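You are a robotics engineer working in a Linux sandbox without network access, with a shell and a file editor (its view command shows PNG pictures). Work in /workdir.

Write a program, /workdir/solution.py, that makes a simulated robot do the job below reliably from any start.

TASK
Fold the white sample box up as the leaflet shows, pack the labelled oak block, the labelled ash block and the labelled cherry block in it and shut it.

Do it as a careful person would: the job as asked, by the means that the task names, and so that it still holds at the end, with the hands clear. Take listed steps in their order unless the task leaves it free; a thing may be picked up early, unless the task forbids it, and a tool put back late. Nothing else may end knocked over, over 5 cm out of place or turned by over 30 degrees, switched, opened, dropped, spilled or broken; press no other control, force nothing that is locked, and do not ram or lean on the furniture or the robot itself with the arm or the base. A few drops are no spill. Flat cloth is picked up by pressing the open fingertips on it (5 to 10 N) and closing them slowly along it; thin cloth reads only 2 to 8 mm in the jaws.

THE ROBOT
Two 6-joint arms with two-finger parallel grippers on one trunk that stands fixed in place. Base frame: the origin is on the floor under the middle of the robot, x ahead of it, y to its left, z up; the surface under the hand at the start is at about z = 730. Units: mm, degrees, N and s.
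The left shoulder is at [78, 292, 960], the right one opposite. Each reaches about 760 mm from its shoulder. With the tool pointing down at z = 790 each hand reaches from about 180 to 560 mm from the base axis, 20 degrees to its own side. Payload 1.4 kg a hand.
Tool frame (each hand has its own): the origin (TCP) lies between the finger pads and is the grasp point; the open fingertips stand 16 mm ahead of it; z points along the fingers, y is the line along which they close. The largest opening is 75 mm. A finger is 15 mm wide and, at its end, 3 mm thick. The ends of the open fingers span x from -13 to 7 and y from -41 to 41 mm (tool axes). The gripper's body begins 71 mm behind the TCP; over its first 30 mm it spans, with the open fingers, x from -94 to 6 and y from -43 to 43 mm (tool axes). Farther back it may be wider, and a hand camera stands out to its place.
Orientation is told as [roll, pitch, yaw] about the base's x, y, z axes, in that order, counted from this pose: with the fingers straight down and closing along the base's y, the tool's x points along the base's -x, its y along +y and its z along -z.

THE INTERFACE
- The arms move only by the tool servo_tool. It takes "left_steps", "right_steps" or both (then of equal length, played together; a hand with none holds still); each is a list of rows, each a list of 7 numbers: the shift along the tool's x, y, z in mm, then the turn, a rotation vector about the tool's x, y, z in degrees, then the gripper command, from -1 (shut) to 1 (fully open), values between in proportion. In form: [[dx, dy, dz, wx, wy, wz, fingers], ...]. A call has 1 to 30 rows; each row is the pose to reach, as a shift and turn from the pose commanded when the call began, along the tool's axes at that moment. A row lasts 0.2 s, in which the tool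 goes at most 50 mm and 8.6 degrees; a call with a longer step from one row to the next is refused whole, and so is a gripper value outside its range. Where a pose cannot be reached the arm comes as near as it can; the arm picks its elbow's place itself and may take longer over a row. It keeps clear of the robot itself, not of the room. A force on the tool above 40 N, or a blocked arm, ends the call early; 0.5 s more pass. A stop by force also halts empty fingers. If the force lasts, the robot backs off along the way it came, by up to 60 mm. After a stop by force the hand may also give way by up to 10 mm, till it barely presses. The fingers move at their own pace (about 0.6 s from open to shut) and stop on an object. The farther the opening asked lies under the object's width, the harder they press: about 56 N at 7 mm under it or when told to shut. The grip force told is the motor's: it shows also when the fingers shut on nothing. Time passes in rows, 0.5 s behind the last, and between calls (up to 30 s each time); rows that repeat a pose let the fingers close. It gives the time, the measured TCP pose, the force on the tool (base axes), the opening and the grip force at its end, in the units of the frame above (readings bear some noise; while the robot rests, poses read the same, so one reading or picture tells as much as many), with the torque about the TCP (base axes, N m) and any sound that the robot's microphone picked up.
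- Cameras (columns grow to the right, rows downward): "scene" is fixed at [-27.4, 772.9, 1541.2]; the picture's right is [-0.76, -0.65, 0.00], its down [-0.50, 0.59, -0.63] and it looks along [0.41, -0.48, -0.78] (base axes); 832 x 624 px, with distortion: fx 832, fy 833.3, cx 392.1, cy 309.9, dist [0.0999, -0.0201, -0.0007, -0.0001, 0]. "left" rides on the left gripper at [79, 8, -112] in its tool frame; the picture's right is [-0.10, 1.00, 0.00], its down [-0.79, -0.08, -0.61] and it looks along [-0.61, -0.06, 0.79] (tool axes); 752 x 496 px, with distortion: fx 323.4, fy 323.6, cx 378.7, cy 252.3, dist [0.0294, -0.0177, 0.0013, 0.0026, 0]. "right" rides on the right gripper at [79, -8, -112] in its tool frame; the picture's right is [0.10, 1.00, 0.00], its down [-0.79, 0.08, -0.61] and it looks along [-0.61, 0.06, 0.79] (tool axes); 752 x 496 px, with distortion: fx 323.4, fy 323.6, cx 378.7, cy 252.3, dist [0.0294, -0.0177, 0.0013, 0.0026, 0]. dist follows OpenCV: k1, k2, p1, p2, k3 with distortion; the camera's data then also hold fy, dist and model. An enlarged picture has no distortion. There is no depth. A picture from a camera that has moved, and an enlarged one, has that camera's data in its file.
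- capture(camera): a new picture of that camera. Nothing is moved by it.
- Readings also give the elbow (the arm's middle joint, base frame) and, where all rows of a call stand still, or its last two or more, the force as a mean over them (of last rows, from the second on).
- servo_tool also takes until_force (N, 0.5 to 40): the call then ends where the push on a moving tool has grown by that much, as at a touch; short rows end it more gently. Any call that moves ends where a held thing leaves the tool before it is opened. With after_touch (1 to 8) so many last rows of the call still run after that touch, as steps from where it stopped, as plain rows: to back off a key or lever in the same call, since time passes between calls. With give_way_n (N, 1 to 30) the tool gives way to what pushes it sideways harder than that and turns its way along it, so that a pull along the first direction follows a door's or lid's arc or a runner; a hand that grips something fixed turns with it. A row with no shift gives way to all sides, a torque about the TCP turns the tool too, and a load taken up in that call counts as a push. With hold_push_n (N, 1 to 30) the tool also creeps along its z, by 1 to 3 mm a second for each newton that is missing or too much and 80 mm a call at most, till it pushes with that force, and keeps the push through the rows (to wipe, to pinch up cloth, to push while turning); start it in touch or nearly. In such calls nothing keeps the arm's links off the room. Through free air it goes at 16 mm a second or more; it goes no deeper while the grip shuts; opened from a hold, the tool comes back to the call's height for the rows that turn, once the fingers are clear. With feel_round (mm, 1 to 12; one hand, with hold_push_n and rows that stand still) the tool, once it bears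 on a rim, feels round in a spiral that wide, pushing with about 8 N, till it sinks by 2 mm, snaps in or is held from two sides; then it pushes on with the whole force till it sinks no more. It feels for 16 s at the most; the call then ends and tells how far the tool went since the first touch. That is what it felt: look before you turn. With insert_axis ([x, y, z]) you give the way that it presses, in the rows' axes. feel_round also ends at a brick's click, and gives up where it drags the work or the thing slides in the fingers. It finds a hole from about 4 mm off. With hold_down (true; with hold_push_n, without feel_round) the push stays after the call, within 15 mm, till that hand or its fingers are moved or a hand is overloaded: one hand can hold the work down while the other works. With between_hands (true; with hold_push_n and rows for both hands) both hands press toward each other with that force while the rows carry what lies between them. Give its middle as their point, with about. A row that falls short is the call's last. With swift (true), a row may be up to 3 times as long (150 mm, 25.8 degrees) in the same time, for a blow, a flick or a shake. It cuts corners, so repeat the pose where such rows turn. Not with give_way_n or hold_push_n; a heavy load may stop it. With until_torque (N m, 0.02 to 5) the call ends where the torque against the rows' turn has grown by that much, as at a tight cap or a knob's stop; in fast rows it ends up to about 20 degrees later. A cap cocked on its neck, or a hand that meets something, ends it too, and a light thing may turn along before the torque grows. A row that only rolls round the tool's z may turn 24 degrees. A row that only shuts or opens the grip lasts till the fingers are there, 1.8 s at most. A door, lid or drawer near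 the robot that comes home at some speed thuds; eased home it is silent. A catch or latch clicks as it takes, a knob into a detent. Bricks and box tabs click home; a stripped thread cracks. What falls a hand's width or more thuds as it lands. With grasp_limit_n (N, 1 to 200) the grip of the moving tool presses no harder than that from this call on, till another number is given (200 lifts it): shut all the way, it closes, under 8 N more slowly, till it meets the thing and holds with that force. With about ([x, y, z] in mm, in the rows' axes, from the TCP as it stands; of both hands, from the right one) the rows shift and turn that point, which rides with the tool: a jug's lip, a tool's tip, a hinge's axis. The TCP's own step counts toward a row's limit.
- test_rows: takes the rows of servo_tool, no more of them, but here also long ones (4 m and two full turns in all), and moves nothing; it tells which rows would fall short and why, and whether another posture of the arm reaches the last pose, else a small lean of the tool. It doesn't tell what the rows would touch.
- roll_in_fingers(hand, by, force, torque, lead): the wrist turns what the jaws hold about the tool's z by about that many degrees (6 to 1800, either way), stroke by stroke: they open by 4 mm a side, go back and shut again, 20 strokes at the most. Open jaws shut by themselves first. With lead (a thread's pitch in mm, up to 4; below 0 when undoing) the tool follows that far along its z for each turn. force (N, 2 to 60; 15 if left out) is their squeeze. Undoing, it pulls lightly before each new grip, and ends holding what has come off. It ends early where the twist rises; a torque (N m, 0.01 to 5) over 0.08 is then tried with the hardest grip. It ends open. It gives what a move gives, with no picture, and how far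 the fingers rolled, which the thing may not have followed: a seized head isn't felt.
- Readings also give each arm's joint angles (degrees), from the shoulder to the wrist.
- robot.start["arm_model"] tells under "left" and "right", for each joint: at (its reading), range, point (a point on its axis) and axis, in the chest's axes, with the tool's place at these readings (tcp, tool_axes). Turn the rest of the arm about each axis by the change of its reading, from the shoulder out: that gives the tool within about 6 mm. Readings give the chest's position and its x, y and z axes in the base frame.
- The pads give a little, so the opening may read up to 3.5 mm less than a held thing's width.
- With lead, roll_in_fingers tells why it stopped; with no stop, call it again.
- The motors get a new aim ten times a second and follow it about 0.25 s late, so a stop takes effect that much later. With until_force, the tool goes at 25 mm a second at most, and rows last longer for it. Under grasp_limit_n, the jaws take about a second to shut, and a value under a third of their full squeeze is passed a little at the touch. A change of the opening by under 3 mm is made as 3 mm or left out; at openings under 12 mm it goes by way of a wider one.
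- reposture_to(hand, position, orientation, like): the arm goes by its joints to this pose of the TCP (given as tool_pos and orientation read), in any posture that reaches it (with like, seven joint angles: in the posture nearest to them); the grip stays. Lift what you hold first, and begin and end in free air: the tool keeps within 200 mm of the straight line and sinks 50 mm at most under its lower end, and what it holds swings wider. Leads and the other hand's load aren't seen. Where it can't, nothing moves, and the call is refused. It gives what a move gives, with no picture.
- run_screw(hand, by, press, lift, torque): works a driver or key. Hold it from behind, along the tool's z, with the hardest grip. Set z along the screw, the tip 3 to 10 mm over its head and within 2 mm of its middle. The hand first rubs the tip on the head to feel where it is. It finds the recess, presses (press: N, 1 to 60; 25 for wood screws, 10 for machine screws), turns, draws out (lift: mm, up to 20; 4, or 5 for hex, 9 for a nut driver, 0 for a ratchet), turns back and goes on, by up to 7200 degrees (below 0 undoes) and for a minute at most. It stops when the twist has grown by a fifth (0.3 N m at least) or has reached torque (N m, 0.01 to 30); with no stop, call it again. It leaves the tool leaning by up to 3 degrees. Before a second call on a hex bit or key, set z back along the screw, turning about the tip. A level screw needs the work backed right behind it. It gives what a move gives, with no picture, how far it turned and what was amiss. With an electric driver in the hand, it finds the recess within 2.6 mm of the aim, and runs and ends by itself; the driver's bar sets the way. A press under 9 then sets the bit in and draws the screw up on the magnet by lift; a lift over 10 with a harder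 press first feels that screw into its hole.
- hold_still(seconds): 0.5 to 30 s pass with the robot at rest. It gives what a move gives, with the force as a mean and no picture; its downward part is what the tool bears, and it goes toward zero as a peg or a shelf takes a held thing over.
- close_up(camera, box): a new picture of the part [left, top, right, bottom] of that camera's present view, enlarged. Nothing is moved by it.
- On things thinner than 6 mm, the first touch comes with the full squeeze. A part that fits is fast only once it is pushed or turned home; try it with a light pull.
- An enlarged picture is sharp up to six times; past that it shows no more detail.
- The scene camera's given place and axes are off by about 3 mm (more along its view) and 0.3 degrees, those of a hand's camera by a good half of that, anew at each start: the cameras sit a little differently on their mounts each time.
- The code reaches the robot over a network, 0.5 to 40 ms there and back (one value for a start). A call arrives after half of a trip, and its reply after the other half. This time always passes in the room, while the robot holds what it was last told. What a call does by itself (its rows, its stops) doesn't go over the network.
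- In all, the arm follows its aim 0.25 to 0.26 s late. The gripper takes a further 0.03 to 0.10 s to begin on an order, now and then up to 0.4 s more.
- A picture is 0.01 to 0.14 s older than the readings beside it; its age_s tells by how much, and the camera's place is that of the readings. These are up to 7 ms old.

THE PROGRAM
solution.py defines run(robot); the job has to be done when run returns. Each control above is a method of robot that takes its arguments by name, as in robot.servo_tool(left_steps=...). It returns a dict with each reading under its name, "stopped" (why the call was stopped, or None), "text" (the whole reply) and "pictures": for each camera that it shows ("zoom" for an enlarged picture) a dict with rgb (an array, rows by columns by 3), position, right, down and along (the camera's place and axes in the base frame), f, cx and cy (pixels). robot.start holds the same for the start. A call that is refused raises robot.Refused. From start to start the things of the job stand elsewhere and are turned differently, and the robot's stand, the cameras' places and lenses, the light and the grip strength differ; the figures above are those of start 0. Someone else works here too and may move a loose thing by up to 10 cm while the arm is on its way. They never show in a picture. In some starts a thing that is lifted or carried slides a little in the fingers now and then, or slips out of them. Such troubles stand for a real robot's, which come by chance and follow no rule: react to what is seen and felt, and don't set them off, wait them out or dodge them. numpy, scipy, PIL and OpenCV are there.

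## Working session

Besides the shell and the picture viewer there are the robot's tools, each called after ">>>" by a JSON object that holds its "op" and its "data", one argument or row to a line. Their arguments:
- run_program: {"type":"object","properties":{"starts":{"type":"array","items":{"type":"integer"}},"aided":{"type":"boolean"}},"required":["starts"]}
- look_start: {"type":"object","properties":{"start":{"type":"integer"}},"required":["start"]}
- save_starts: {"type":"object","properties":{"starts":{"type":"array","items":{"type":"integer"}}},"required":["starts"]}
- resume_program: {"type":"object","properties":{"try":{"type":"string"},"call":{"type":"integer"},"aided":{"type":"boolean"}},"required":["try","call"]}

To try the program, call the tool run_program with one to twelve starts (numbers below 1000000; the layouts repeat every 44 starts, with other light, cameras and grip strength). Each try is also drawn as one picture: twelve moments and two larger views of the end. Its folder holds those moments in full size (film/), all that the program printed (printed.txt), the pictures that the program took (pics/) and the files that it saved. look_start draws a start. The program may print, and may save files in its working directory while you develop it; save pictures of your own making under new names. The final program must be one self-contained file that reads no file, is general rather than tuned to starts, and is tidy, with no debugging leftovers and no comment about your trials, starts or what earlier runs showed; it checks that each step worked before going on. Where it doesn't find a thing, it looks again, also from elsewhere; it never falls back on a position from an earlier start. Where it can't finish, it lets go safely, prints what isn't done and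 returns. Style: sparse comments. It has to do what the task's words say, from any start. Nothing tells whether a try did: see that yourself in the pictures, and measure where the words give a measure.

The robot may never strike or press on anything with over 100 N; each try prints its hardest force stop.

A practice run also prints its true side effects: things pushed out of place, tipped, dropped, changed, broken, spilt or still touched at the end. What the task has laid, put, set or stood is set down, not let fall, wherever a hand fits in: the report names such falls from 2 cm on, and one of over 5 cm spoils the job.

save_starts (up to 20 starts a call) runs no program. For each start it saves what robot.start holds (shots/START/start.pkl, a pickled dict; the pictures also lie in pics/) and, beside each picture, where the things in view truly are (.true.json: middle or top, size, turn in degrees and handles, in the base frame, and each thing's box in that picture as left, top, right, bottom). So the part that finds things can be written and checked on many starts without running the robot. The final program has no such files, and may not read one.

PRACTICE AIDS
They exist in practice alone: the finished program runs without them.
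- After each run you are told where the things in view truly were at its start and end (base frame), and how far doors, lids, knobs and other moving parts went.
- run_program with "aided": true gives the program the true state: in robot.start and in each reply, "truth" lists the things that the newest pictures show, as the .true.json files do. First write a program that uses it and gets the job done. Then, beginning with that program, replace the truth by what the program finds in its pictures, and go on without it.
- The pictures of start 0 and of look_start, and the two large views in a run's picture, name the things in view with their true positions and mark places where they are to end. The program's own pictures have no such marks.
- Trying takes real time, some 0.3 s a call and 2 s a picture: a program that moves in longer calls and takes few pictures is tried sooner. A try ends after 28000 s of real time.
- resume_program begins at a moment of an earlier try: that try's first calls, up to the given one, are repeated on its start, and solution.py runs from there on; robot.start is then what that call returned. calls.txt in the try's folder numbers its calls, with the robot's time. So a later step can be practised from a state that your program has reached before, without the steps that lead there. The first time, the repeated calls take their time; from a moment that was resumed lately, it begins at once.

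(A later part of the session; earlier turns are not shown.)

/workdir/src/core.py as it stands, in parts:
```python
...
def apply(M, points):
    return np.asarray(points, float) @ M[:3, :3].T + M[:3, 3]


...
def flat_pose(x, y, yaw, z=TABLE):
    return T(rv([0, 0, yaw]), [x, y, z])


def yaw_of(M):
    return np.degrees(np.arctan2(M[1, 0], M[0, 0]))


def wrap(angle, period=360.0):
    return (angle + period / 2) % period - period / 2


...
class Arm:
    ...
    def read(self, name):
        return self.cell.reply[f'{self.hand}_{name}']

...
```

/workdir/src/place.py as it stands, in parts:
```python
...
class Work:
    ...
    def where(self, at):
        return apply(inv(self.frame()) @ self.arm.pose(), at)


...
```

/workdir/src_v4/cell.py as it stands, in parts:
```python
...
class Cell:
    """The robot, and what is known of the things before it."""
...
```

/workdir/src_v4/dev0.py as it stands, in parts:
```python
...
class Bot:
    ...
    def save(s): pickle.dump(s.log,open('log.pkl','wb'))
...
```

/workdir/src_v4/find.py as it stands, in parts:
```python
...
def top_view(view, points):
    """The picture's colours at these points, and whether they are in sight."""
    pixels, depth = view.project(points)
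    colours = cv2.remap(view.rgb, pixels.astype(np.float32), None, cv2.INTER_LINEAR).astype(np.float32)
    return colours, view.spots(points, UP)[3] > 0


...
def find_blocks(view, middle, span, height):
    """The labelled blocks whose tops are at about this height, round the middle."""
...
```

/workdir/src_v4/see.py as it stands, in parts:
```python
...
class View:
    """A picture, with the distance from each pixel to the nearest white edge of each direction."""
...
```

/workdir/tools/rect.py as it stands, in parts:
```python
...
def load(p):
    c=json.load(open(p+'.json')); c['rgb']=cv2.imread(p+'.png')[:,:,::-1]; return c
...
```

View /workdir/view/a.png

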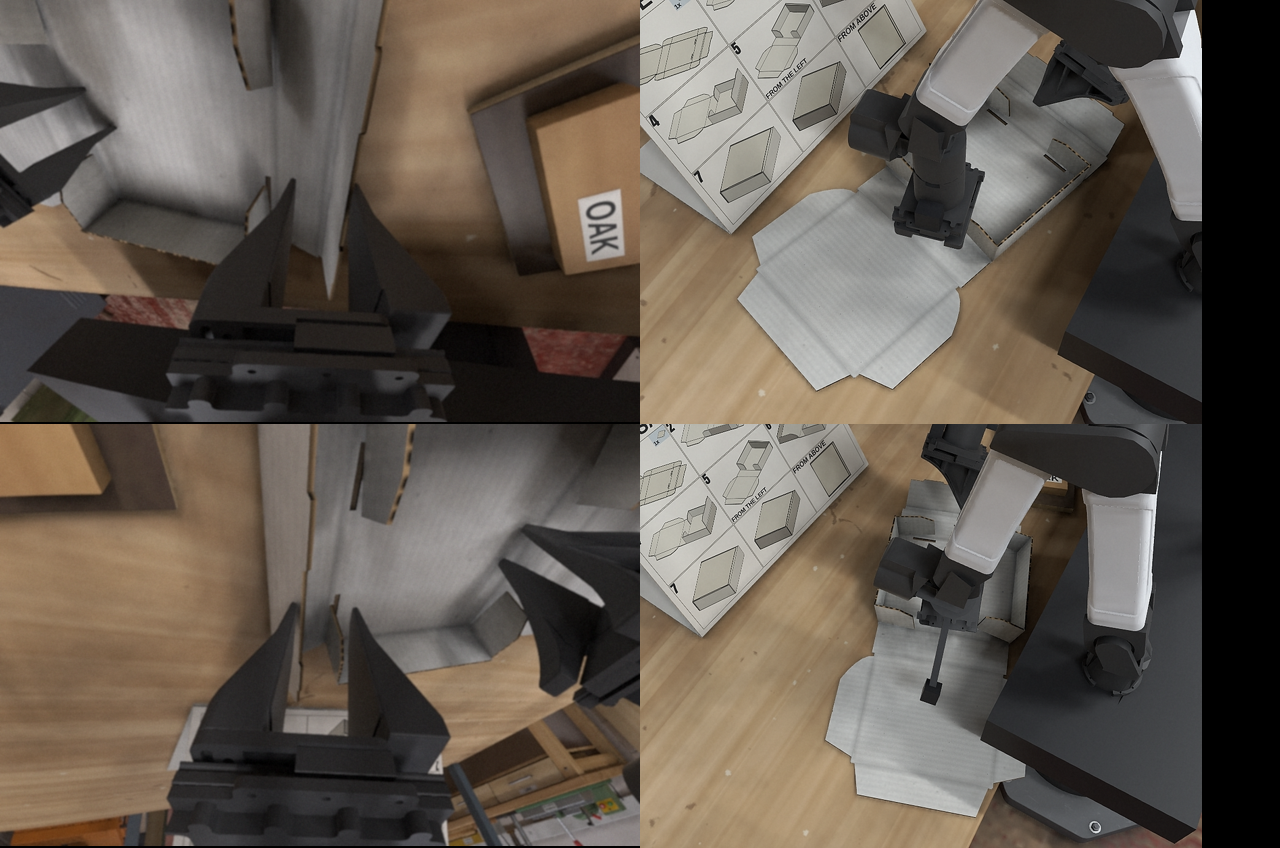

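```bash
cd /workdir; grep -h "blocks p" runs/085_start*/log.txt | grep -c .; for s in runs/085_start*; do grep "blocks p" $s/log.txt | grep -E " -?1[0-9][0-9] m" | cut -c1-200 | sed "s|^|$s |" | head -8; done; cat tools/env.py; sed -n 1,60p src/see.py
```

```text
196
runs/085_start3 38   blocks p18 oak oak [-41.3   2.4   0. ] -180 m4 ; cherry cherry [-43.1   3.5   0. ] -180 m4 ; ash ash [-41.7   2.6   0. ] -180 m6 ;
runs/085_start3 38   blocks p18 oak oak [-39.6   2.1   0. ] -180 m6 ;
runs/085_start3 38   blocks p18 cherry cherry [-41.7   1.8   0. ] -180 m1 ; ash ash [-40.6   1.2   0. ] -180 m2 ; oak oak [-40.2   1.9   0. ] 179 m2 ;
runs/085_start3 41   blocks p19 oak oak [-37.4  -0.    0. ] -180 m10 ; cherry cherry [-37.8  -1.    0. ] -180 m11 ; ash ash [-37.8  -0.9   0. ] -180 m11 ;
runs/085_start35 45   blocks p18 oak oak [-21. -24.   0.] -178 m5 ;
runs/085_start35 51   blocks p20 ash ash [3.5 6.2 0. ] 2 m3 ; cherry cherry [4.3 8.8 0. ] 2 m3 ; oak oak [-24.7 -25.7   0. ] -178 m3 ;
runs/085_start5 42   blocks p19 cherry cherry [-4.4  1.2  0. ] -1 m2 ; ash ash [-2.7  1.7  0. ] -1 m2 ; oak oak [ -9.8 -36.9   0. ] 179 m6 ;
runs/085_start7 41   blocks p18 cherry cherry [-29.3  30.4   0. ] -180 m1 ; oak oak [-1.9  2.1  0. ] 0 m1 ; ash ash [-1.6  2.1  0. ] 0 m2 ;
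runs/085_start7 920   blocks p258 oak oak [-4.  -3.5  0. ] 0 m1 ; ash ash [-3.  -3.1  0. ] 0 m2 ; cherry cherry [-28.3  23.3   0. ] -180 m11 ;
runs/085_start7 923   blocks p259 oak oak [-31.7  28.3   0. ] -180 m1 ; ash ash [-2.5  0.2  0. ] 0 m2 ;
runs/085_start7 957   blocks p269 ash ash [-2.  -0.3  0. ] 0 m1 ; oak oak [-31.3  28.4   0. ] -180 m2 ;
runs/085_start7 992   blocks p279 oak oak [-31.5  28.2   0. ] -180 m1 ; ash ash [-2.2 -0.1  0. ] 0 m2 ;
runs/085_start7 1027   blocks p289 oak oak [-31.5  28.1   0. ] -180 m1 ; ash ash [-1.6 -0.3  0. ] 0 m1 ;
runs/085_start7 1097   blocks p309 ash ash [-2.7  0.   0. ] 0 m0 ; oak oak [-31.3  28.1   0. ] -180 m2 ;
runs/085_start7 1132   blocks p319 oak oak [-31.5  28.5   0. ] -180 m1 ; ash ash [-2.9 -0.2  0. ] 0 m2 ;
runs/085_start9 1326   blocks p367 ash ash [38.3  3.3  0. ] 179 m2 ; cherry cherry [-0.7 -6.   0. ] -14 m9 ;
runs/085_start9 1404   blocks p388 ash ash [38.3  3.1  0. ] 179 m2 ; cherry cherry [-0.8 -6.5  0. ] -14 m9 ;
# offline planning helpers: exec(open('tools/env.py').read()); c=cell_for(layout)
import pickle,os,sys,time
os.chdir('/tmp'); exec(open('/workdir/solution.py').read()); LOG=sys.stdout; LAY=pickle.load(open('/workdir/layouts.pkl','rb'))
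def cell_for(i,free=False):
    class R: start=pickle.load(open(f'/workdir/shots/{i}/start.pkl','rb'))
    c=Cell(R()); L=LAY[i]; E=L['edge']; c.box=L['box']; c.table_edge=E[0,3]+(E[1,3]-150)*np.tan(np.radians(yaw_of(E)))
    c.obstacles={} if free else {'leaflet':leaflet_block(L['leaflet']),'board':(L['board'],vec(-70,-125,-12),vec(70,125,30))}
    return c

# ---------------------------------------------------------------- seeing

# Points on edges, the way along each (the face lies to its left), and what they belong to.
Edges = namedtuple('Edges', 'points along owner cut')


def edges_of(outline, owner=0, creases=(), spacing=7.0, hole=False):
    a = np.array(outline, float)
    b = np.roll(a, -1, 0)
    sense = np.sign(np.sum(a[:, 0] * b[:, 1] - a[:, 1] * b[:, 0])) * (-1 if hole else 1)
    rows = []
    for i, (p, q) in enumerate(zip(a, b)):
        count = int(np.linalg.norm(q - p) / spacing)
        rows += [((*(p + (q - p) * (k + 1) / (count + 1)), 0), (*(sense * unit(q - p)), 0), owner, i not in creases)
                 for k in range(count)]
    return rows


def gathered(rows):
    return Edges(*map(np.array, zip(*rows)))


def picked(table, index):
    return type(table)(*(column[index] for column in table))


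def panel_map():
    plan = np.full((560, 320), -1, np.int16)
    for i, panel in enumerate(PANELS.values()):
        cv2.fillPoly(plan, [np.round((np.array(panel[3]) + (160, 200)) * 16).astype(np.int32)], i, shift=4)
    return plan


BLOOM = 0.25  # pixels by which white spreads
NAMES = list(PANELS)
PANEL_MAP = panel_map()
BLANK_EDGES = gathered([row for i, panel in enumerate(PANELS.values()) for row in edges_of(panel[3], i, panel[4])]
                       + [row for slot in SLOTS for row in edges_of(slot, hole=True)])
CARRIES = np.array([[name in family(crease) for crease in CREASES] for name in NAMES])


def box_edges(box, angles, eye, names=NAMES):
    """The edges of these panels at which white card meets something else, as seen from the eye."""
    frames = box @ np.array(list(panel_frames(angles).values()))
    points, along, owner, cut = picked(BLANK_EDGES, np.isin(BLANK_EDGES.owner, [NAMES.index(name) for name in names]))
    R, p = frames[:, :3, :3], frames[:, :3, 3]
    eyes = np.einsum('ki,kij->kj', eye - p, R)
    facing = np.sign(eyes[owner, 2:] - CARD / 2)
    out = np.cross(along, UP)
    probes, points = points + 2.5 * out + UP * CARD / 2, points + UP * (1 + facing) * CARD / 2
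    sight = eyes[owner] - points
    distance = np.linalg.norm(sight, axis=1)
    stripe = cut & ((sight * out).sum(1) > 0.22 * distance)
    points, along, probes = (np.einsum('nij,nj->ni', R[owner], x) for x in (points, along * facing, probes))
    rays = (probes + p[owner] - eye) @ R
    with np.errstate(all='ignore'):
        share = (CARD / 2 - eyes[:, 2:]) / rays[..., 2]
        hits = np.nan_to_num(eyes[:, None, :2] + share[..., None] * rays[..., :2] + (160.5, 200.5)).clip(0, (319, 559)).astype(int)
    index = np.arange(len(NAMES))[:, None]
```

```bash
cd /workdir; sed -n 60,200p src/see.py; cat tools/pics.py; ls runs/085_start3/pics | head -5; cat runs/085_start3/pics/$(ls runs/085_start3/pics | grep json | sed -n 19p)
```

```text
    index = np.arange(len(NAMES))[:, None]
    met = (PANEL_MAP[hits[..., 1], hits[..., 0]] == index) & (index != owner) & (share > 0)
    hidden = (met & (share < 1 - 2 / distance)).any(0)
    return picked(Edges(points + p[owner], along, owner, cut), ~hidden & (stripe | ~met.any(0)))


class View:
    """A picture, with the distance from each pixel to the nearest white edge of each direction."""
    BINS = 12

    def __init__(self, cell, name, picture):
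        self.cell, self.name, self.arm, self.slip = cell, name, cell.arms.get(name), np.zeros(6)
        self.f, self.centre = vec(picture['f'], picture.get('fy', picture['f'])), vec(picture['cx'], picture['cy'])
        self.rgb, self.mount = np.ascontiguousarray(picture['rgb']), camera_pose(picture)
        self.size = vec(*self.rgb.shape[1::-1])
        if picture.get('dist') is not None:
            K = np.r_[np.c_[np.diag(self.f), self.centre], [UP]]
            maps = cv2.initUndistortRectifyMap(K, np.array(picture['dist']), None, K, self.rgb.shape[1::-1], cv2.CV_32F)
            self.rgb = cv2.remap(self.rgb, *maps, cv2.INTER_CUBIC, borderMode=cv2.BORDER_REPLICATE)
        if self.arm:
            self.q = self.arm.kin.inverse((self.mount @ inv(self.arm.mount))[None])[0][0]
            self.mount = self.arm.mount
        self.locate()
        logs = np.log(cv2.GaussianBlur(self.rgb.astype(np.float32), (0, 0), 0.8) + 15)
        self.white = logs[..., 2] - 0.72 * logs[..., 0]
        self.covered = self.cover()
        self.distances = self.chamfer()

    def locate(self):
        self.carrier, self.axes, self.pivots = self.arm.kin.chain(self.q + self.arm.offset) if self.arm else (np.eye(4), 0, 0)
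        error = self.cell.mount_errors[self.name] + self.slip
        self.pose = self.carrier @ T(rv(error[3:]) @ self.mount[:3, :3], self.mount[:3, 3] + error[:3])
        self.eye = self.pose[:3, 3]

    def project(self, points):
        """Pixels and depths."""
        local = (points - self.eye) @ self.pose[:3, :3]
        return local[..., :2] / np.maximum(local[..., 2:], 1) * self.f + self.centre, local[..., 2]

    def cover(self):
        mask = np.zeros(self.white.shape, np.uint8)
        for arm in self.cell.arms.values():
            centres = balls(arm, arm.pose()[None], arm.read('opening'))[0]
            for centre, radius, pixel, depth in zip(centres, RADII, *self.project(centres)):
                if depth > radius + 8 and np.abs(pixel).max() < 5000:
                    size = self.f[0] * (radius + 2 + 5 * (arm is not self.arm)) * np.linalg.norm(centre - self.eye) / depth ** 2
                    cv2.circle(mask, tuple(np.round(pixel).astype(int).tolist()), int(size), 1, -1)
        slab = np.stack(np.meshgrid(np.linspace(-150, 170, 17), np.linspace(-435, 435, 30), (810, 857)), -1).reshape(-1, 3)
        pixels, depth = self.project(slab)
        if (depth > 30).any():
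            cv2.fillConvexPoly(mask, cv2.convexHull(pixels[depth > 30].astype(np.int32)), 1)
        mask[:3], mask[-3:], mask[:, :3], mask[:, -3:] = 1, 1, 1, 1
        return mask > 0

    def chamfer(self):
        dx, dy = (cv2.Sobel(self.white, cv2.CV_32F, *order) * 125 for order in ((1, 0), (0, 1)))
        edges = cv2.Canny(dx.astype(np.int16), dy.astype(np.int16), 26, 42, L2gradient=True) > 0
        rows, columns = np.nonzero(edges & ~self.covered)
        bins = np.arctan2(dy[rows, columns], dx[rows, columns]) / (2 * np.pi) * self.BINS
        maps = np.empty((self.BINS, *edges.shape), np.uint8)
        for k in range(self.BINS):
            mine, blank = np.abs(wrap(bins - k, self.BINS)) < 0.85, np.ones(edges.shape, np.uint8)
            blank[rows[mine], columns[mine]] = 0
            maps[k] = np.minimum(4 * cv2.distanceTransform(blank, cv2.DIST_L2, 3), 255)
        return maps

    def spots(self, points, along):
        """For edge points: pixels, the way to the white side, pixels per mm, and how much each counts."""
        pixels, depth = self.project(points)
        step = self.project(points + along)[0] - pixels
        length = np.linalg.norm(step, axis=-1) + 1e-9
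        x, y = np.moveaxis((pixels + 0.5).clip(0, self.size - 1).astype(int), -1, 0)
        seen = (depth > 25) & ~self.covered[y, x]
        return pixels, step[..., ::-1] * (1, -1) / length[..., None], self.f[0] / np.maximum(depth, 25), seen * np.minimum(length * 1.4, 1)

    def evidence(self, points, along, slack):
        """How well the picture bears each edge point out, give or take `slack` mm, and how much it counts."""
        pixels, inward, scale, weight = self.spots(points, along)
        x, y = np.moveaxis((pixels + 0.5).clip(0, self.size - 1).astype(int), -1, 0)
        k = np.round(np.arctan2(inward[..., 1], inward[..., 0]) / (2 * np.pi) * self.BINS).astype(int) % self.BINS
        return np.exp(-0.5 * (self.distances[k, y, x] / 4 / np.minimum(0.7 + slack * scale, 24)) ** 2), weight

    def score(self, points, along, slack, chance=0.3):
        found, weight = self.evidence(points, along, slack)
        return ((found - chance) * weight).sum(-1)

    def misfits(self, edges, slack):
        """How far (mm) the picture's edge lies from each edge point, and how moving the point shortens that."""
        pixels, inward, scale, weight = self.spots(edges.points, edges.along)
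        reach = np.minimum(1.5 + slack * scale, 40)[:, None]
        steps = np.linspace(-1, 1, int(np.median(reach)) * 4 + 9) * 1.5 * reach

        def whiteness(shift):
            where = pixels[:, None] + (steps + shift)[..., None] * inward[:, None]
            return map_coordinates(self.white, (where[..., 1], where[..., 0]), order=1, mode='nearest')
        rise = whiteness(0.75) - whiteness(-0.75)
        peak = (rise[:, 1:-1] >= rise[:, :-2]) & (rise[:, 1:-1] > rise[:, 2:]) & (rise[:, 1:-1] > 0.045)
        merit = peak * np.minimum(rise[:, 1:-1], 0.16) * np.exp(-0.5 * (steps[:, 1:-1] / reach * 1.5) ** 2)
        i, k = np.arange(len(rise)), merit.argmax(1) + 1
        before, top, after = rise[i, k - 1], rise[i, k], rise[i, k + 1]
        shift = steps[i, k] + (steps[:, 1] - steps[:, 0]) * np.clip((after - before) / (2 * (2 * top - before - after) + 1e-9), -1, 1)
        pull = np.c_[inward, -(inward * (pixels - self.centre) / self.f).sum(1)] @ self.pose[:3, :3].T
        return (shift + BLOOM) / scale, pull, weight * peak.any(1), scale


def camera_pose(picture):
    return T(squared(np.array([picture['right'], picture['down'], picture['along']]).T), picture['position'])


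def turning(points, pull, axes, pivots):
    """How much a degree about each axis moves each point along its pull."""
    return np.radians(np.cross(points, pull) @ axes.T + pull @ np.cross(pivots, axes).T)


def search(views, edges, frame, span, turn, step):
    """The best place for a rigid thing within a span and turn of the frame; edges tells its edges from an eye."""
    xs, ys = (np.arange(-(s // step), s // step + 1) * step for s in np.broadcast_to(span, 2))
    shifts = np.stack(np.meshgrid(xs, ys, [0.0]), -1).reshape(-1, 1, 3)
    yaws = np.linspace(-turn, turn, 2 * int(np.ceil(turn * 3.5 / step)) + 1)
    scores = np.zeros((len(yaws), len(shifts)))
    for view in views:
        points, along = edges(view.eye)[:2]
        some = slice(None, None, 1 + len(points) // 90)
        for row, yaw in zip(scores, yaws):
            M = about(frame[:3, 3], UP * yaw)
            row += some.step * view.score(apply(M, points[some]) + shifts, along[some] @ M[:3, :3].T, 0.7 * step, 0.35)
    i, k = np.unravel_index(scores.argmax(), scores.shape)
    return T(p=shifts[k, 0]) @ about(frame[:3, 3], UP * yaws[i]) @ frame, scores[i, k]


SLIP = {'scene': np.repeat([0.3, 0.02], 3), 'left': np.repeat([0.8, 0.13], 3), 'right': np.repeat([0.8, 0.13], 3)}
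MOUNT = {'scene': np.repeat([6.0, 0.4], 3), 'left': np.repeat([2.5, 0.2], 3), 'right': np.repeat([2.5, 0.2], 3)}


def refine(cell, views, slacks, leeway, calibrate=False, shift=30.0, names=NAMES):
    """Fits the box's place and creases to the views, with the arms' and cameras' errors if asked; gives the doubts left."""
    place, angles = vec(*cell.box[:2, 3], yaw_of(cell.box)), vec(*(cell.angles[name] for name in CREASES))
    unknowns = {'place': (place, place.copy(), shift * vec(1, 1, 0.3)),
                'angles': (angles, angles.copy(), vec(*(leeway.get(name, 0.01) for name in CREASES)))}
    for view in views:
        unknowns[view] = view.slip, 0.0, SLIP[view.name]
# montage of the n-th pictures of a run: python3 tools/pics.py run_start n n ...  -> view/a.png
import sys,glob
from PIL import Image
fs=sorted((f for f in glob.glob(f'/workdir/runs/{sys.argv[1]}/pics/*.png') if not f.split('/')[-1].startswith('000')),key=lambda f:int(f.split('/')[-1].split('_')[0]))
import pickle; off=len(fs)-pickle.load(open(f'/workdir/runs/{sys.argv[1]}/log.pkl','rb'))[-1]['pic']
ns=[int(n)+off for n in sys.argv[2:]]; w,h=(640,424) if len(ns)>1 else (900,600); W=Image.new('RGB',(w*min(2,len(ns)),h*((len(ns)+1)//2)))
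for i,n in enumerate(ns): im=Image.open(fs[n-1]).convert('RGB'); k=min(w/im.width,h/im.height); W.paste(im.resize((int(im.width*k),int(im.height*k))),(w*(i%2),h*(i//2)))
W.save('/workdir/view/a.png')
000_left.json
000_left.png
000_right.json
000_right.png
000_scene.json
{"position": [299.0, 486.0, 970.3], "right": [-0.9791, -0.1994, -0.0398], "down": [-0.1814, 0.9451, -0.2717], "along": [0.0918, -0.2588, -0.9616], "f": 323.4, "cx": 378.7, "cy": 252.3, "fy": 323.6, "dist": [0.0294, -0.0177, 0.0013, 0.0026, 0], "model": "radial", "age_s": 0.04}
```

```bash
cd /workdir; cat > tools/blockset.py <<'E'
# offline: rebuilds the views in which blocks were looked for: exec(...); for run,p,cell,view,truth in block_views('085')
import glob,json,types
exec(open('/workdir/tools/env.py').read())
from PIL import Image
def block_views(RUN,most=99):
    for d in sorted(glob.glob(f'/workdir/runs/{RUN}_start*')):
        L=pickle.load(open(d+'/log.pkl','rb')); st=pickle.load(open(d+'/ck.pkl','rb'))['start']
        fs=sorted((f for f in glob.glob(d+'/pics/*.png') if not f.split('/')[-1].startswith('000')),key=lambda f:int(f.split('/')[-1].split('_')[0]))
        ps=sorted({int(m) for m in re.findall(r'blocks p(\d+)',open(d+'/log.txt').read())})[:most]
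        c=Cell(types.SimpleNamespace(start=st)); last=None; blocks={}
        for r in L:
            if 'left_opening' in r and not r['kind'].startswith(('capture','close')): last=r
            if r['kind'].startswith(('capture','close')):
                for t in r.get('truth') or []:
                    if 'block' in t['name']: blocks[t['name'][9:-6]]=t
            if r['kind']=='capture right' and r['pic'] in ps:
                c.reply=last; c.mount_errors=r['mount']
                for h,a in c.arms.items(): a.offset=r['arms'][h]['offset']
                f=fs[r['pic']-1]; P=json.load(open(f[:-3]+'json')); P['rgb']=np.array(Image.open(f).convert('RGB'))
                yield d.split('/')[-1],r['pic'],c,View(c,'right',P),dict(blocks)
E
cat > /tmp/b1.py <<'E'
exec(open('/workdir/tools/blockset.py').read())
data=[]
for run,p,c,v,truth in block_views('085',40):
    for n,t in truth.items():
        z=t['centre'][2]+9
        for b in find_blocks(v,np.array(t['centre']),45,z):
            lab=apply(b.pose,(20,0,9)); M=flat_pose(*t['centre'][:2],t['yaw'],z)
            if np.linalg.norm(lab-apply(M,(20,0,0)))>20: continue
            flip=abs(wrap(yaw_of(b.pose)-t['yaw']))>90
            F=flat_pose(*lab[:2],yaw_of(b.pose)+180*flip,z)
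            col,seen=top_view(v,apply(F,np.stack(np.meshgrid(np.arange(-90,91.),np.arange(-40,41.),[0.]),-1)[:,:,0]))
            data.append((run,p,n,b.name,flip,col,seen))
pickle.dump(data,open('/tmp/blocks.pkl','wb')); print(len(data),sum(d[4] for d in data),sum(d[2]!=d[3] for d in data))
bad=[d for d in data if d[4]][:24]; W=np.zeros((6*84,4*184,3),np.uint8)
for i,d in enumerate(bad): W[i//4*84:i//4*84+81,i%4*184:i%4*184+181]=d[5]*(0.5+0.5*d[6][...,None])
Image.fromarray(W).resize((1472,1008)).save('/workdir/view/a.png')
E
time python3 /tmp/b1.py
```

```text
181 18 0
real	0m17.831s
user	0m17.498s
sys	0m0.499s
```

View /workdir/view/a.png

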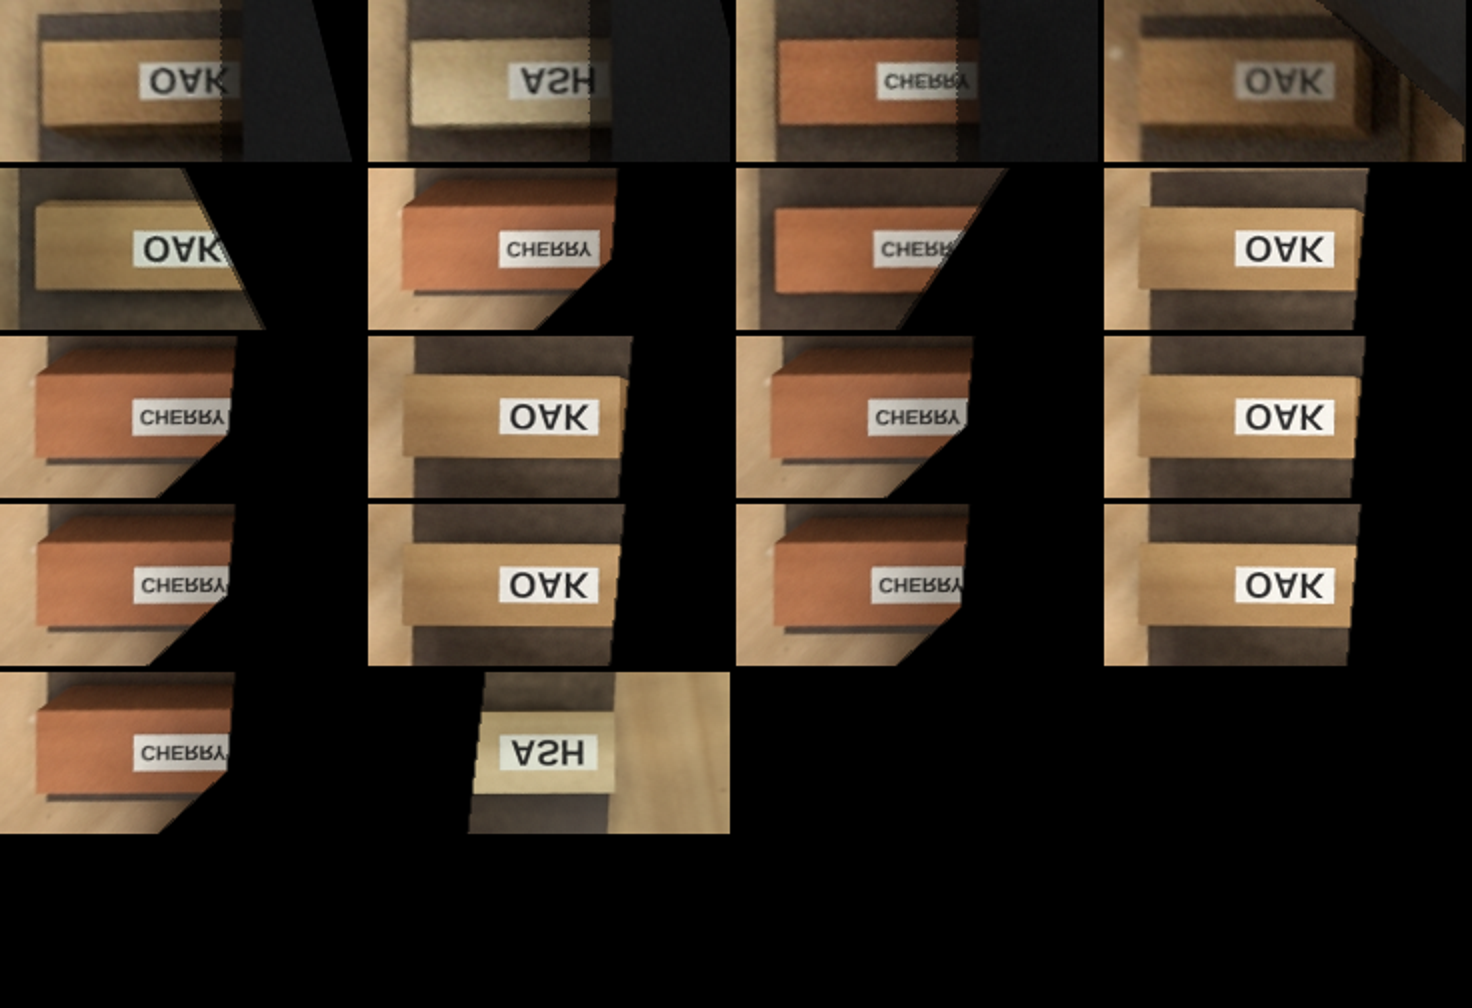

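```bash
cd /workdir; cat > /tmp/b2.py <<'E'
import pickle,numpy as np,warnings; warnings.simplefilter('ignore')
data=pickle.load(open('/tmp/blocks.pkl','rb'))
def step(col,seen,s,a=29,b=53,d=3):
    L=np.where(seen[...,None],np.log(col+8),np.nan)[40-14:40+15]
    p=np.nanmedian(L,0)[90::s]
    v=np.array([np.linalg.norm(p[x+2*d]-p[x]) for x in range(a,b-2*d+1,2)])
    return v
A=np.array([step(d[5],d[6],1) for d in data]); B=np.array([step(d[5],d[6],-1) for d in data])
np.set_printoptions(precision=2,suppress=True,linewidth=200)
print('label end',np.sort(np.nanmax(A,1))[:30]); print('long end',np.sort(np.nan_to_num(np.nanmax(B,1)))[-30:])
f=lambda A:np.nan_to_num(A,nan=0.12).max(1)
print('wrong',[(d[0],d[1],d[2],a.round(2),b.round(2)) for d,a,b in zip(data,f(A),f(B)) if a<=b])
E
python3 /tmp/b2.py
```

```text
label end [0.11 0.13 0.16 0.17 0.2  0.23 0.23 0.23 0.27 0.28 0.32 0.34 0.36 0.36 0.37 0.38 0.39 0.41 0.41 0.41 0.42 0.42 0.43 0.43 0.43 0.44 0.44 0.44 0.45 0.45]
long end [0.07 0.07 0.07 0.07 0.07 0.07 0.07 0.07 0.07 0.07 0.07 0.07 0.07 0.08 0.08 0.08 0.08 0.08 0.08 0.08 0.08 0.08 0.08 0.08 0.09 0.09 0.09 0.09 0.12 0.13]
wrong []
```

```bash
cd /workdir; sed -n 200,330p src/see.py; cat src/model.py | sed -n 1,80p
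```

```text
        unknowns[view] = view.slip, 0.0, SLIP[view.name]
        if calibrate:
            unknowns[view.name] = cell.mount_errors[view.name], 0.0, MOUNT[view.name]
            if view.arm:
                unknowns[view.arm] = view.arm.offset, 0.0, np.full(6, 1.5)
    ends = np.cumsum([len(values) for values, _, _ in unknowns.values()])
    column = {key: slice(end - len(unknowns[key][0]), end) for key, end in zip(unknowns, ends)}
    firmness = np.concatenate([spread for _, _, spread in unknowns.values()]) ** -2.0
    for slack in slacks:
        frames = panel_frames(cell.angles)
        hinges = [(cell.box @ frames[name], *PANELS[name][1:3]) for name in CREASES]
        axes = np.array([M[:3, :2] @ axis for M, _, axis in hinges])
        pivots = np.array([apply(M, (*point, CARD / 2)) for M, point, _ in hinges])
        rows, errors, weights, noises = [], [], [], []
        for view in views:
            edges = box_edges(cell.box, cell.angles, view.eye, names)
            error, pull, weight, scale = view.misfits(edges, slack)
            J, R = np.zeros((len(error), ends[-1])), view.carrier[:3, :3]
            J[:, column['place']] = np.c_[pull[:, :2], turning(edges.points, pull, UP[None], cell.box[None, :3, 3])]
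            J[:, column['angles']] = turning(edges.points, pull, axes, pivots) * CARRIES[edges.owner]
            J[:, column[view]] = -np.c_[pull @ R, turning(edges.points, pull, R.T, view.eye[None])]
            if calibrate:
                J[:, column[view.name]] = J[:, column[view]]
                if view.arm:
                    J[:, column[view.arm]] = -turning(edges.points, pull, view.axes, view.pivots)
            rows, errors, weights = rows + [J], errors + [error], weights + [weight]
            noises.append(0.4 / scale + np.where(edges.cut, 0.25, 1.5) + slack / 6)
        J, error, weight, noise = map(np.concatenate, (rows, errors, weights, noises))
        strain = np.concatenate([middle - values for values, middle, _ in unknowns.values()]) * firmness
        change = np.zeros(ends[-1])
        for wide in (4, 2, 1.5, 1, 1):
            weighted = J.T * (0.3 * weight / (noise ** 2 + ((error - J @ change) / wide) ** 2))
            information = weighted @ J + np.diag(firmness)
            change = np.linalg.solve(information, weighted @ error + strain)
        for key, (values, _, _) in unknowns.items():
            values += change[column[key]]
        cell.box = flat_pose(*place)
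        cell.angles.update(zip(CREASES, angles))
        for view in views:
            view.locate()
    return dict(zip(['x', 'y', 'yaw'] + CREASES, np.sqrt(np.diag(np.linalg.inv(information)))))


def support(cell, views, names=NAMES):
    """How many edge points of these panels the views bear out, and which share that is of those in sight."""
    found = total = 0.0
    for view in views:
        edges = box_edges(cell.box, cell.angles, view.eye, names)
        evidence, weight = view.evidence(edges.points, edges.along, np.where(edges.cut, 1.0, 2.5))
        found, total = found + evidence @ weight, total + weight.sum()
    return found, found / (total + 1e-6)


def register(cell, views, view):
    """Adds a view of the flat blank to those from which the arms' and cameras' errors are learnt."""
    view.locate()
    seen, score = search([view], lambda eye: box_edges(cell.box, cell.angles, eye), cell.box, 54, 10, 9)
    if score < 15:
        return
    back, R = cell.box @ inv(seen), view.carrier[:3, :3]
    view.slip[:] = np.r_[(apply(back, view.eye) - view.eye) @ R, turn_of(back[:3, :3]) @ R]
    view.locate()
    views.append(view)
    refine(cell, views, (9, 7, 5, 3, 2, 1.5), {}, True)
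    if support(cell, [view])[1] < 0.6:
        views.pop().slip[:] = 0
        refine(cell, views, (7, 5, 3, 2, 1.5), {}, True)


def bent(name, angle):
    """The wall top is too narrow to be told from the inner wall, so the two share one bend."""
    top = float(np.clip(0.8 * (angle - 8), 0, 87))
    return {'top': top, 'inner': angle - top} if name == 'inner' else {name: angle}


def bend_of(angles, name):
    return angles[name] + (angles['top'] if name == 'inner' else 0)


def scan(cell, views, angles, name, loose):
    """The angles of this crease, and of those beyond it, that the views bear out best."""
    def score(trial):
        return sum(view.score(*box_edges(cell.box, trial, view.eye, names)[:2], 2.0) for view in views)
    names = [other for other in NAMES if not any(other in family(crease) for crease in loose if crease in family(name)[1:])]
    now, options = bend_of(angles, name), [angles]
    if name in loose:
        low, high = (-90, 140) if 'ear' in name else (0, 190) if name == 'inner' else (-25, 140) if name == 'lid' else (0, 140)
        trials = np.arange(low, high, 1.5 if name == 'lid' else 3.0)
        options = [{**angles, **bent(name, angle)} for angle in trials]
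        scores = np.r_[-np.inf, [score(option) for option in options] - 0.03 * np.abs(trials - now), -np.inf]
        peaks = np.flatnonzero((scores[1:-1] >= scores[:-2]) & (scores[1:-1] > scores[2:]) & (scores[1:-1] > scores.max() - 6))
        options = [options[i] for i in sorted(peaks, key=lambda i: -scores[i + 1])[:3]]
        options += [{**angles, name: angle} for angle in (0.0, 20.0, 90.0) if name == 'back']
    for child in family(name)[1:]:
        if child != 'top' and PANELS[child][0] in (name, 'top'):
            options = [scan(cell, views, option, child, loose) for option in options]
    names = NAMES
    return max(options, key=score) if len(options) > 1 else options[0]


def locate(cell, views, names=NAMES):
    """Finds the box by these panels: near its last place or, if the views don't bear that out, farther off."""
    def edges(eye):
        return box_edges(cell.box, cell.angles, eye, names)
    last = cell.box
    near, score = cell.box, _ = search(views, edges, last, 20, 6, 4)
    refine(cell, views, (4, 2.5), {}, names=names)
    if support(cell, views, names)[1] < 0.72:
        far, rival = search(views, edges, search(views, edges, last, 130, 40, 10)[0], 12, 4, 4)
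        cell.box = far if rival > score else near
        refine(cell, views, (4, 2.5), {}, names=names)


def track(cell, views, worked):
    """Finds the box and its creases again; those that were worked on may stand anyhow. Gives the doubts left."""
    locate(cell, views, [name for name in NAMES if not any(name in family(crease) for crease in worked)])
    loose = set(worked)
    for _ in range(2):
        for name in ('side+', 'side-', 'front', 'back'):
            cell.angles = dict(scan(cell, views, cell.angles, name, loose))
        leeway = {name: 10.0 if name in loose | {'top'} else 3.0 for name in CREASES if name not in cell.locked}
        doubts = refine(cell, views, (3, 2, 1.5), leeway)
        amiss = {name for name in set(leeway) - {'top'} for found, share in [support(cell, views, [name])]
                 if share < 0.5 and found > 8 * share + 1e-3}
        if amiss <= loose:
            break
        loose |= amiss
    return doubts

# ---------------------------------------------------------------- the blank
# Box axes: u across the box, v from its front toward the lid, w up from the table.

CARD = 3.0


def mirrored(points):
    return points + [(-u, v) for u, v in points[::-1]]


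def make_panels():
    """name: (parent, point on the crease, crease axis, outline, outline edges that are creases)"""
    panels = {
        'base': (None, None, None, mirrored([(96.5, -86.5), (96.5, 86.5)]), range(4)),
        'front': ('base', (0, -86.5), (-1, 0), mirrored([(97.5, -134.7), (97.5, -86.5)]), (1, 3)),
        'top': ('front', (0, -134.7), (-1, 0), mirrored([(93.2, -141.4), (93.2, -134.7)]), (1, 3)),
        'inner': ('top', (0, -141.4), (-1, 0),
                  mirrored([(35.0, -186.0), (37.0, -189.2), (68.2, -189.2), (70.2, -186.0), (90.3, -186.0),
                            (93.0, -141.4)]), (5,)),
        'back': ('base', (0, 86.5), (1, 0), mirrored([(96.2, 86.5), (96.2, 134.7)]), (1, 3)),
        'lid': ('back', (0, 134.7), (1, 0), mirrored([(92.2, 134.7), (92.2, 297.2)]), range(4)),
        'tuck': ('lid', (0, 297.2), (1, 0), mirrored([(86.7, 297.2), (75.3, 336.3)]), (3,)),
    }
    for tag, s in (('+', 1), ('-', -1)):
        def half(points):
            return [(s * u, v) for u, v in points]
        panels['side' + tag] = ('base', (s * 96.5, 0), (0, -s),
                                half([(96.5, -83.2), (143.5, -83.2), (143.5, 83.2), (96.5, 83.2)]), (0, 2, 3))
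        panels['front ear' + tag] = ('side' + tag, (0, -83.2), (-1, 0),
                                     half([(99.6, -83.2), (99.6, -142.2), (131.8, -142.2), (141.8, -122.0),
                                           (141.8, -83.2)]), (4,))
        panels['back ear' + tag] = ('side' + tag, (0, 83.2), (1, 0),
                                    half([(99.6, 83.2), (99.6, 138.3), (132.0, 138.3), (141.8, 118.3),
                                          (141.8, 83.2)]), (4,))
        panels['wing' + tag] = ('lid', (s * 92.2, 0), (0, -s),
                                half([(92.2, 140.7), (99.5, 142.0), (107.0, 147.3), (115.3, 156.5),
                                      (123.5, 169.3), (131.7, 185.3), (131.7, 274.5), (92.2, 290.2)]), (7,))
    return panels


PANELS = make_panels()
CREASES = [name for name in PANELS if name != 'base']
SLOTS = [[(s * 34.4, -77.2), (s * 70.8, -77.2), (s * 70.8, -81.7), (s * 34.4, -81.7)] for s in (1, -1)]


def family(name):
    return [name] + [kin for child in CREASES if PANELS[child][0] == name for kin in family(child)]


def panel_frames(angles):
    """For each panel, the motion that takes its place in the flat blank to its folded place."""
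    frames = {'base': np.eye(4)}
    for name in CREASES:
        parent, point, axis = PANELS[name][:3]
        p = np.array([*point, CARD / 2])
        R = rv(np.array([*axis, 0.0]) * angles.get(name, 0.0))
        frames[name] = frames[parent] @ T(R, p - R @ p)
    return frames


def face_samples(spacing=12.0):
    samples = {}
    for name, panel in PANELS.items():
        outline = np.array(panel[3], np.float32)
        low, high = outline.min(0), outline.max(0)
        u, v = (np.linspace(a, b, int((b - a) / spacing) + 2) for a, b in zip(low, high))
        samples[name] = np.array([(x, y, CARD / 2) for x in u for y in v
                                  if cv2.pointPolygonTest(outline, (float(x), float(y)), True) > -2])
    return samples


FACE_POINTS = face_samples()


def card_points(angles, names=PANELS, above=8.0):
    """Points of the panels that stand up from the table, in box axes."""
    frames = panel_frames(angles)
    points = np.concatenate([apply(frames[name], FACE_POINTS[name]) for name in names])
    return np.r_[points[points[:, 2] > above], [(0, 0, -500)]]
```

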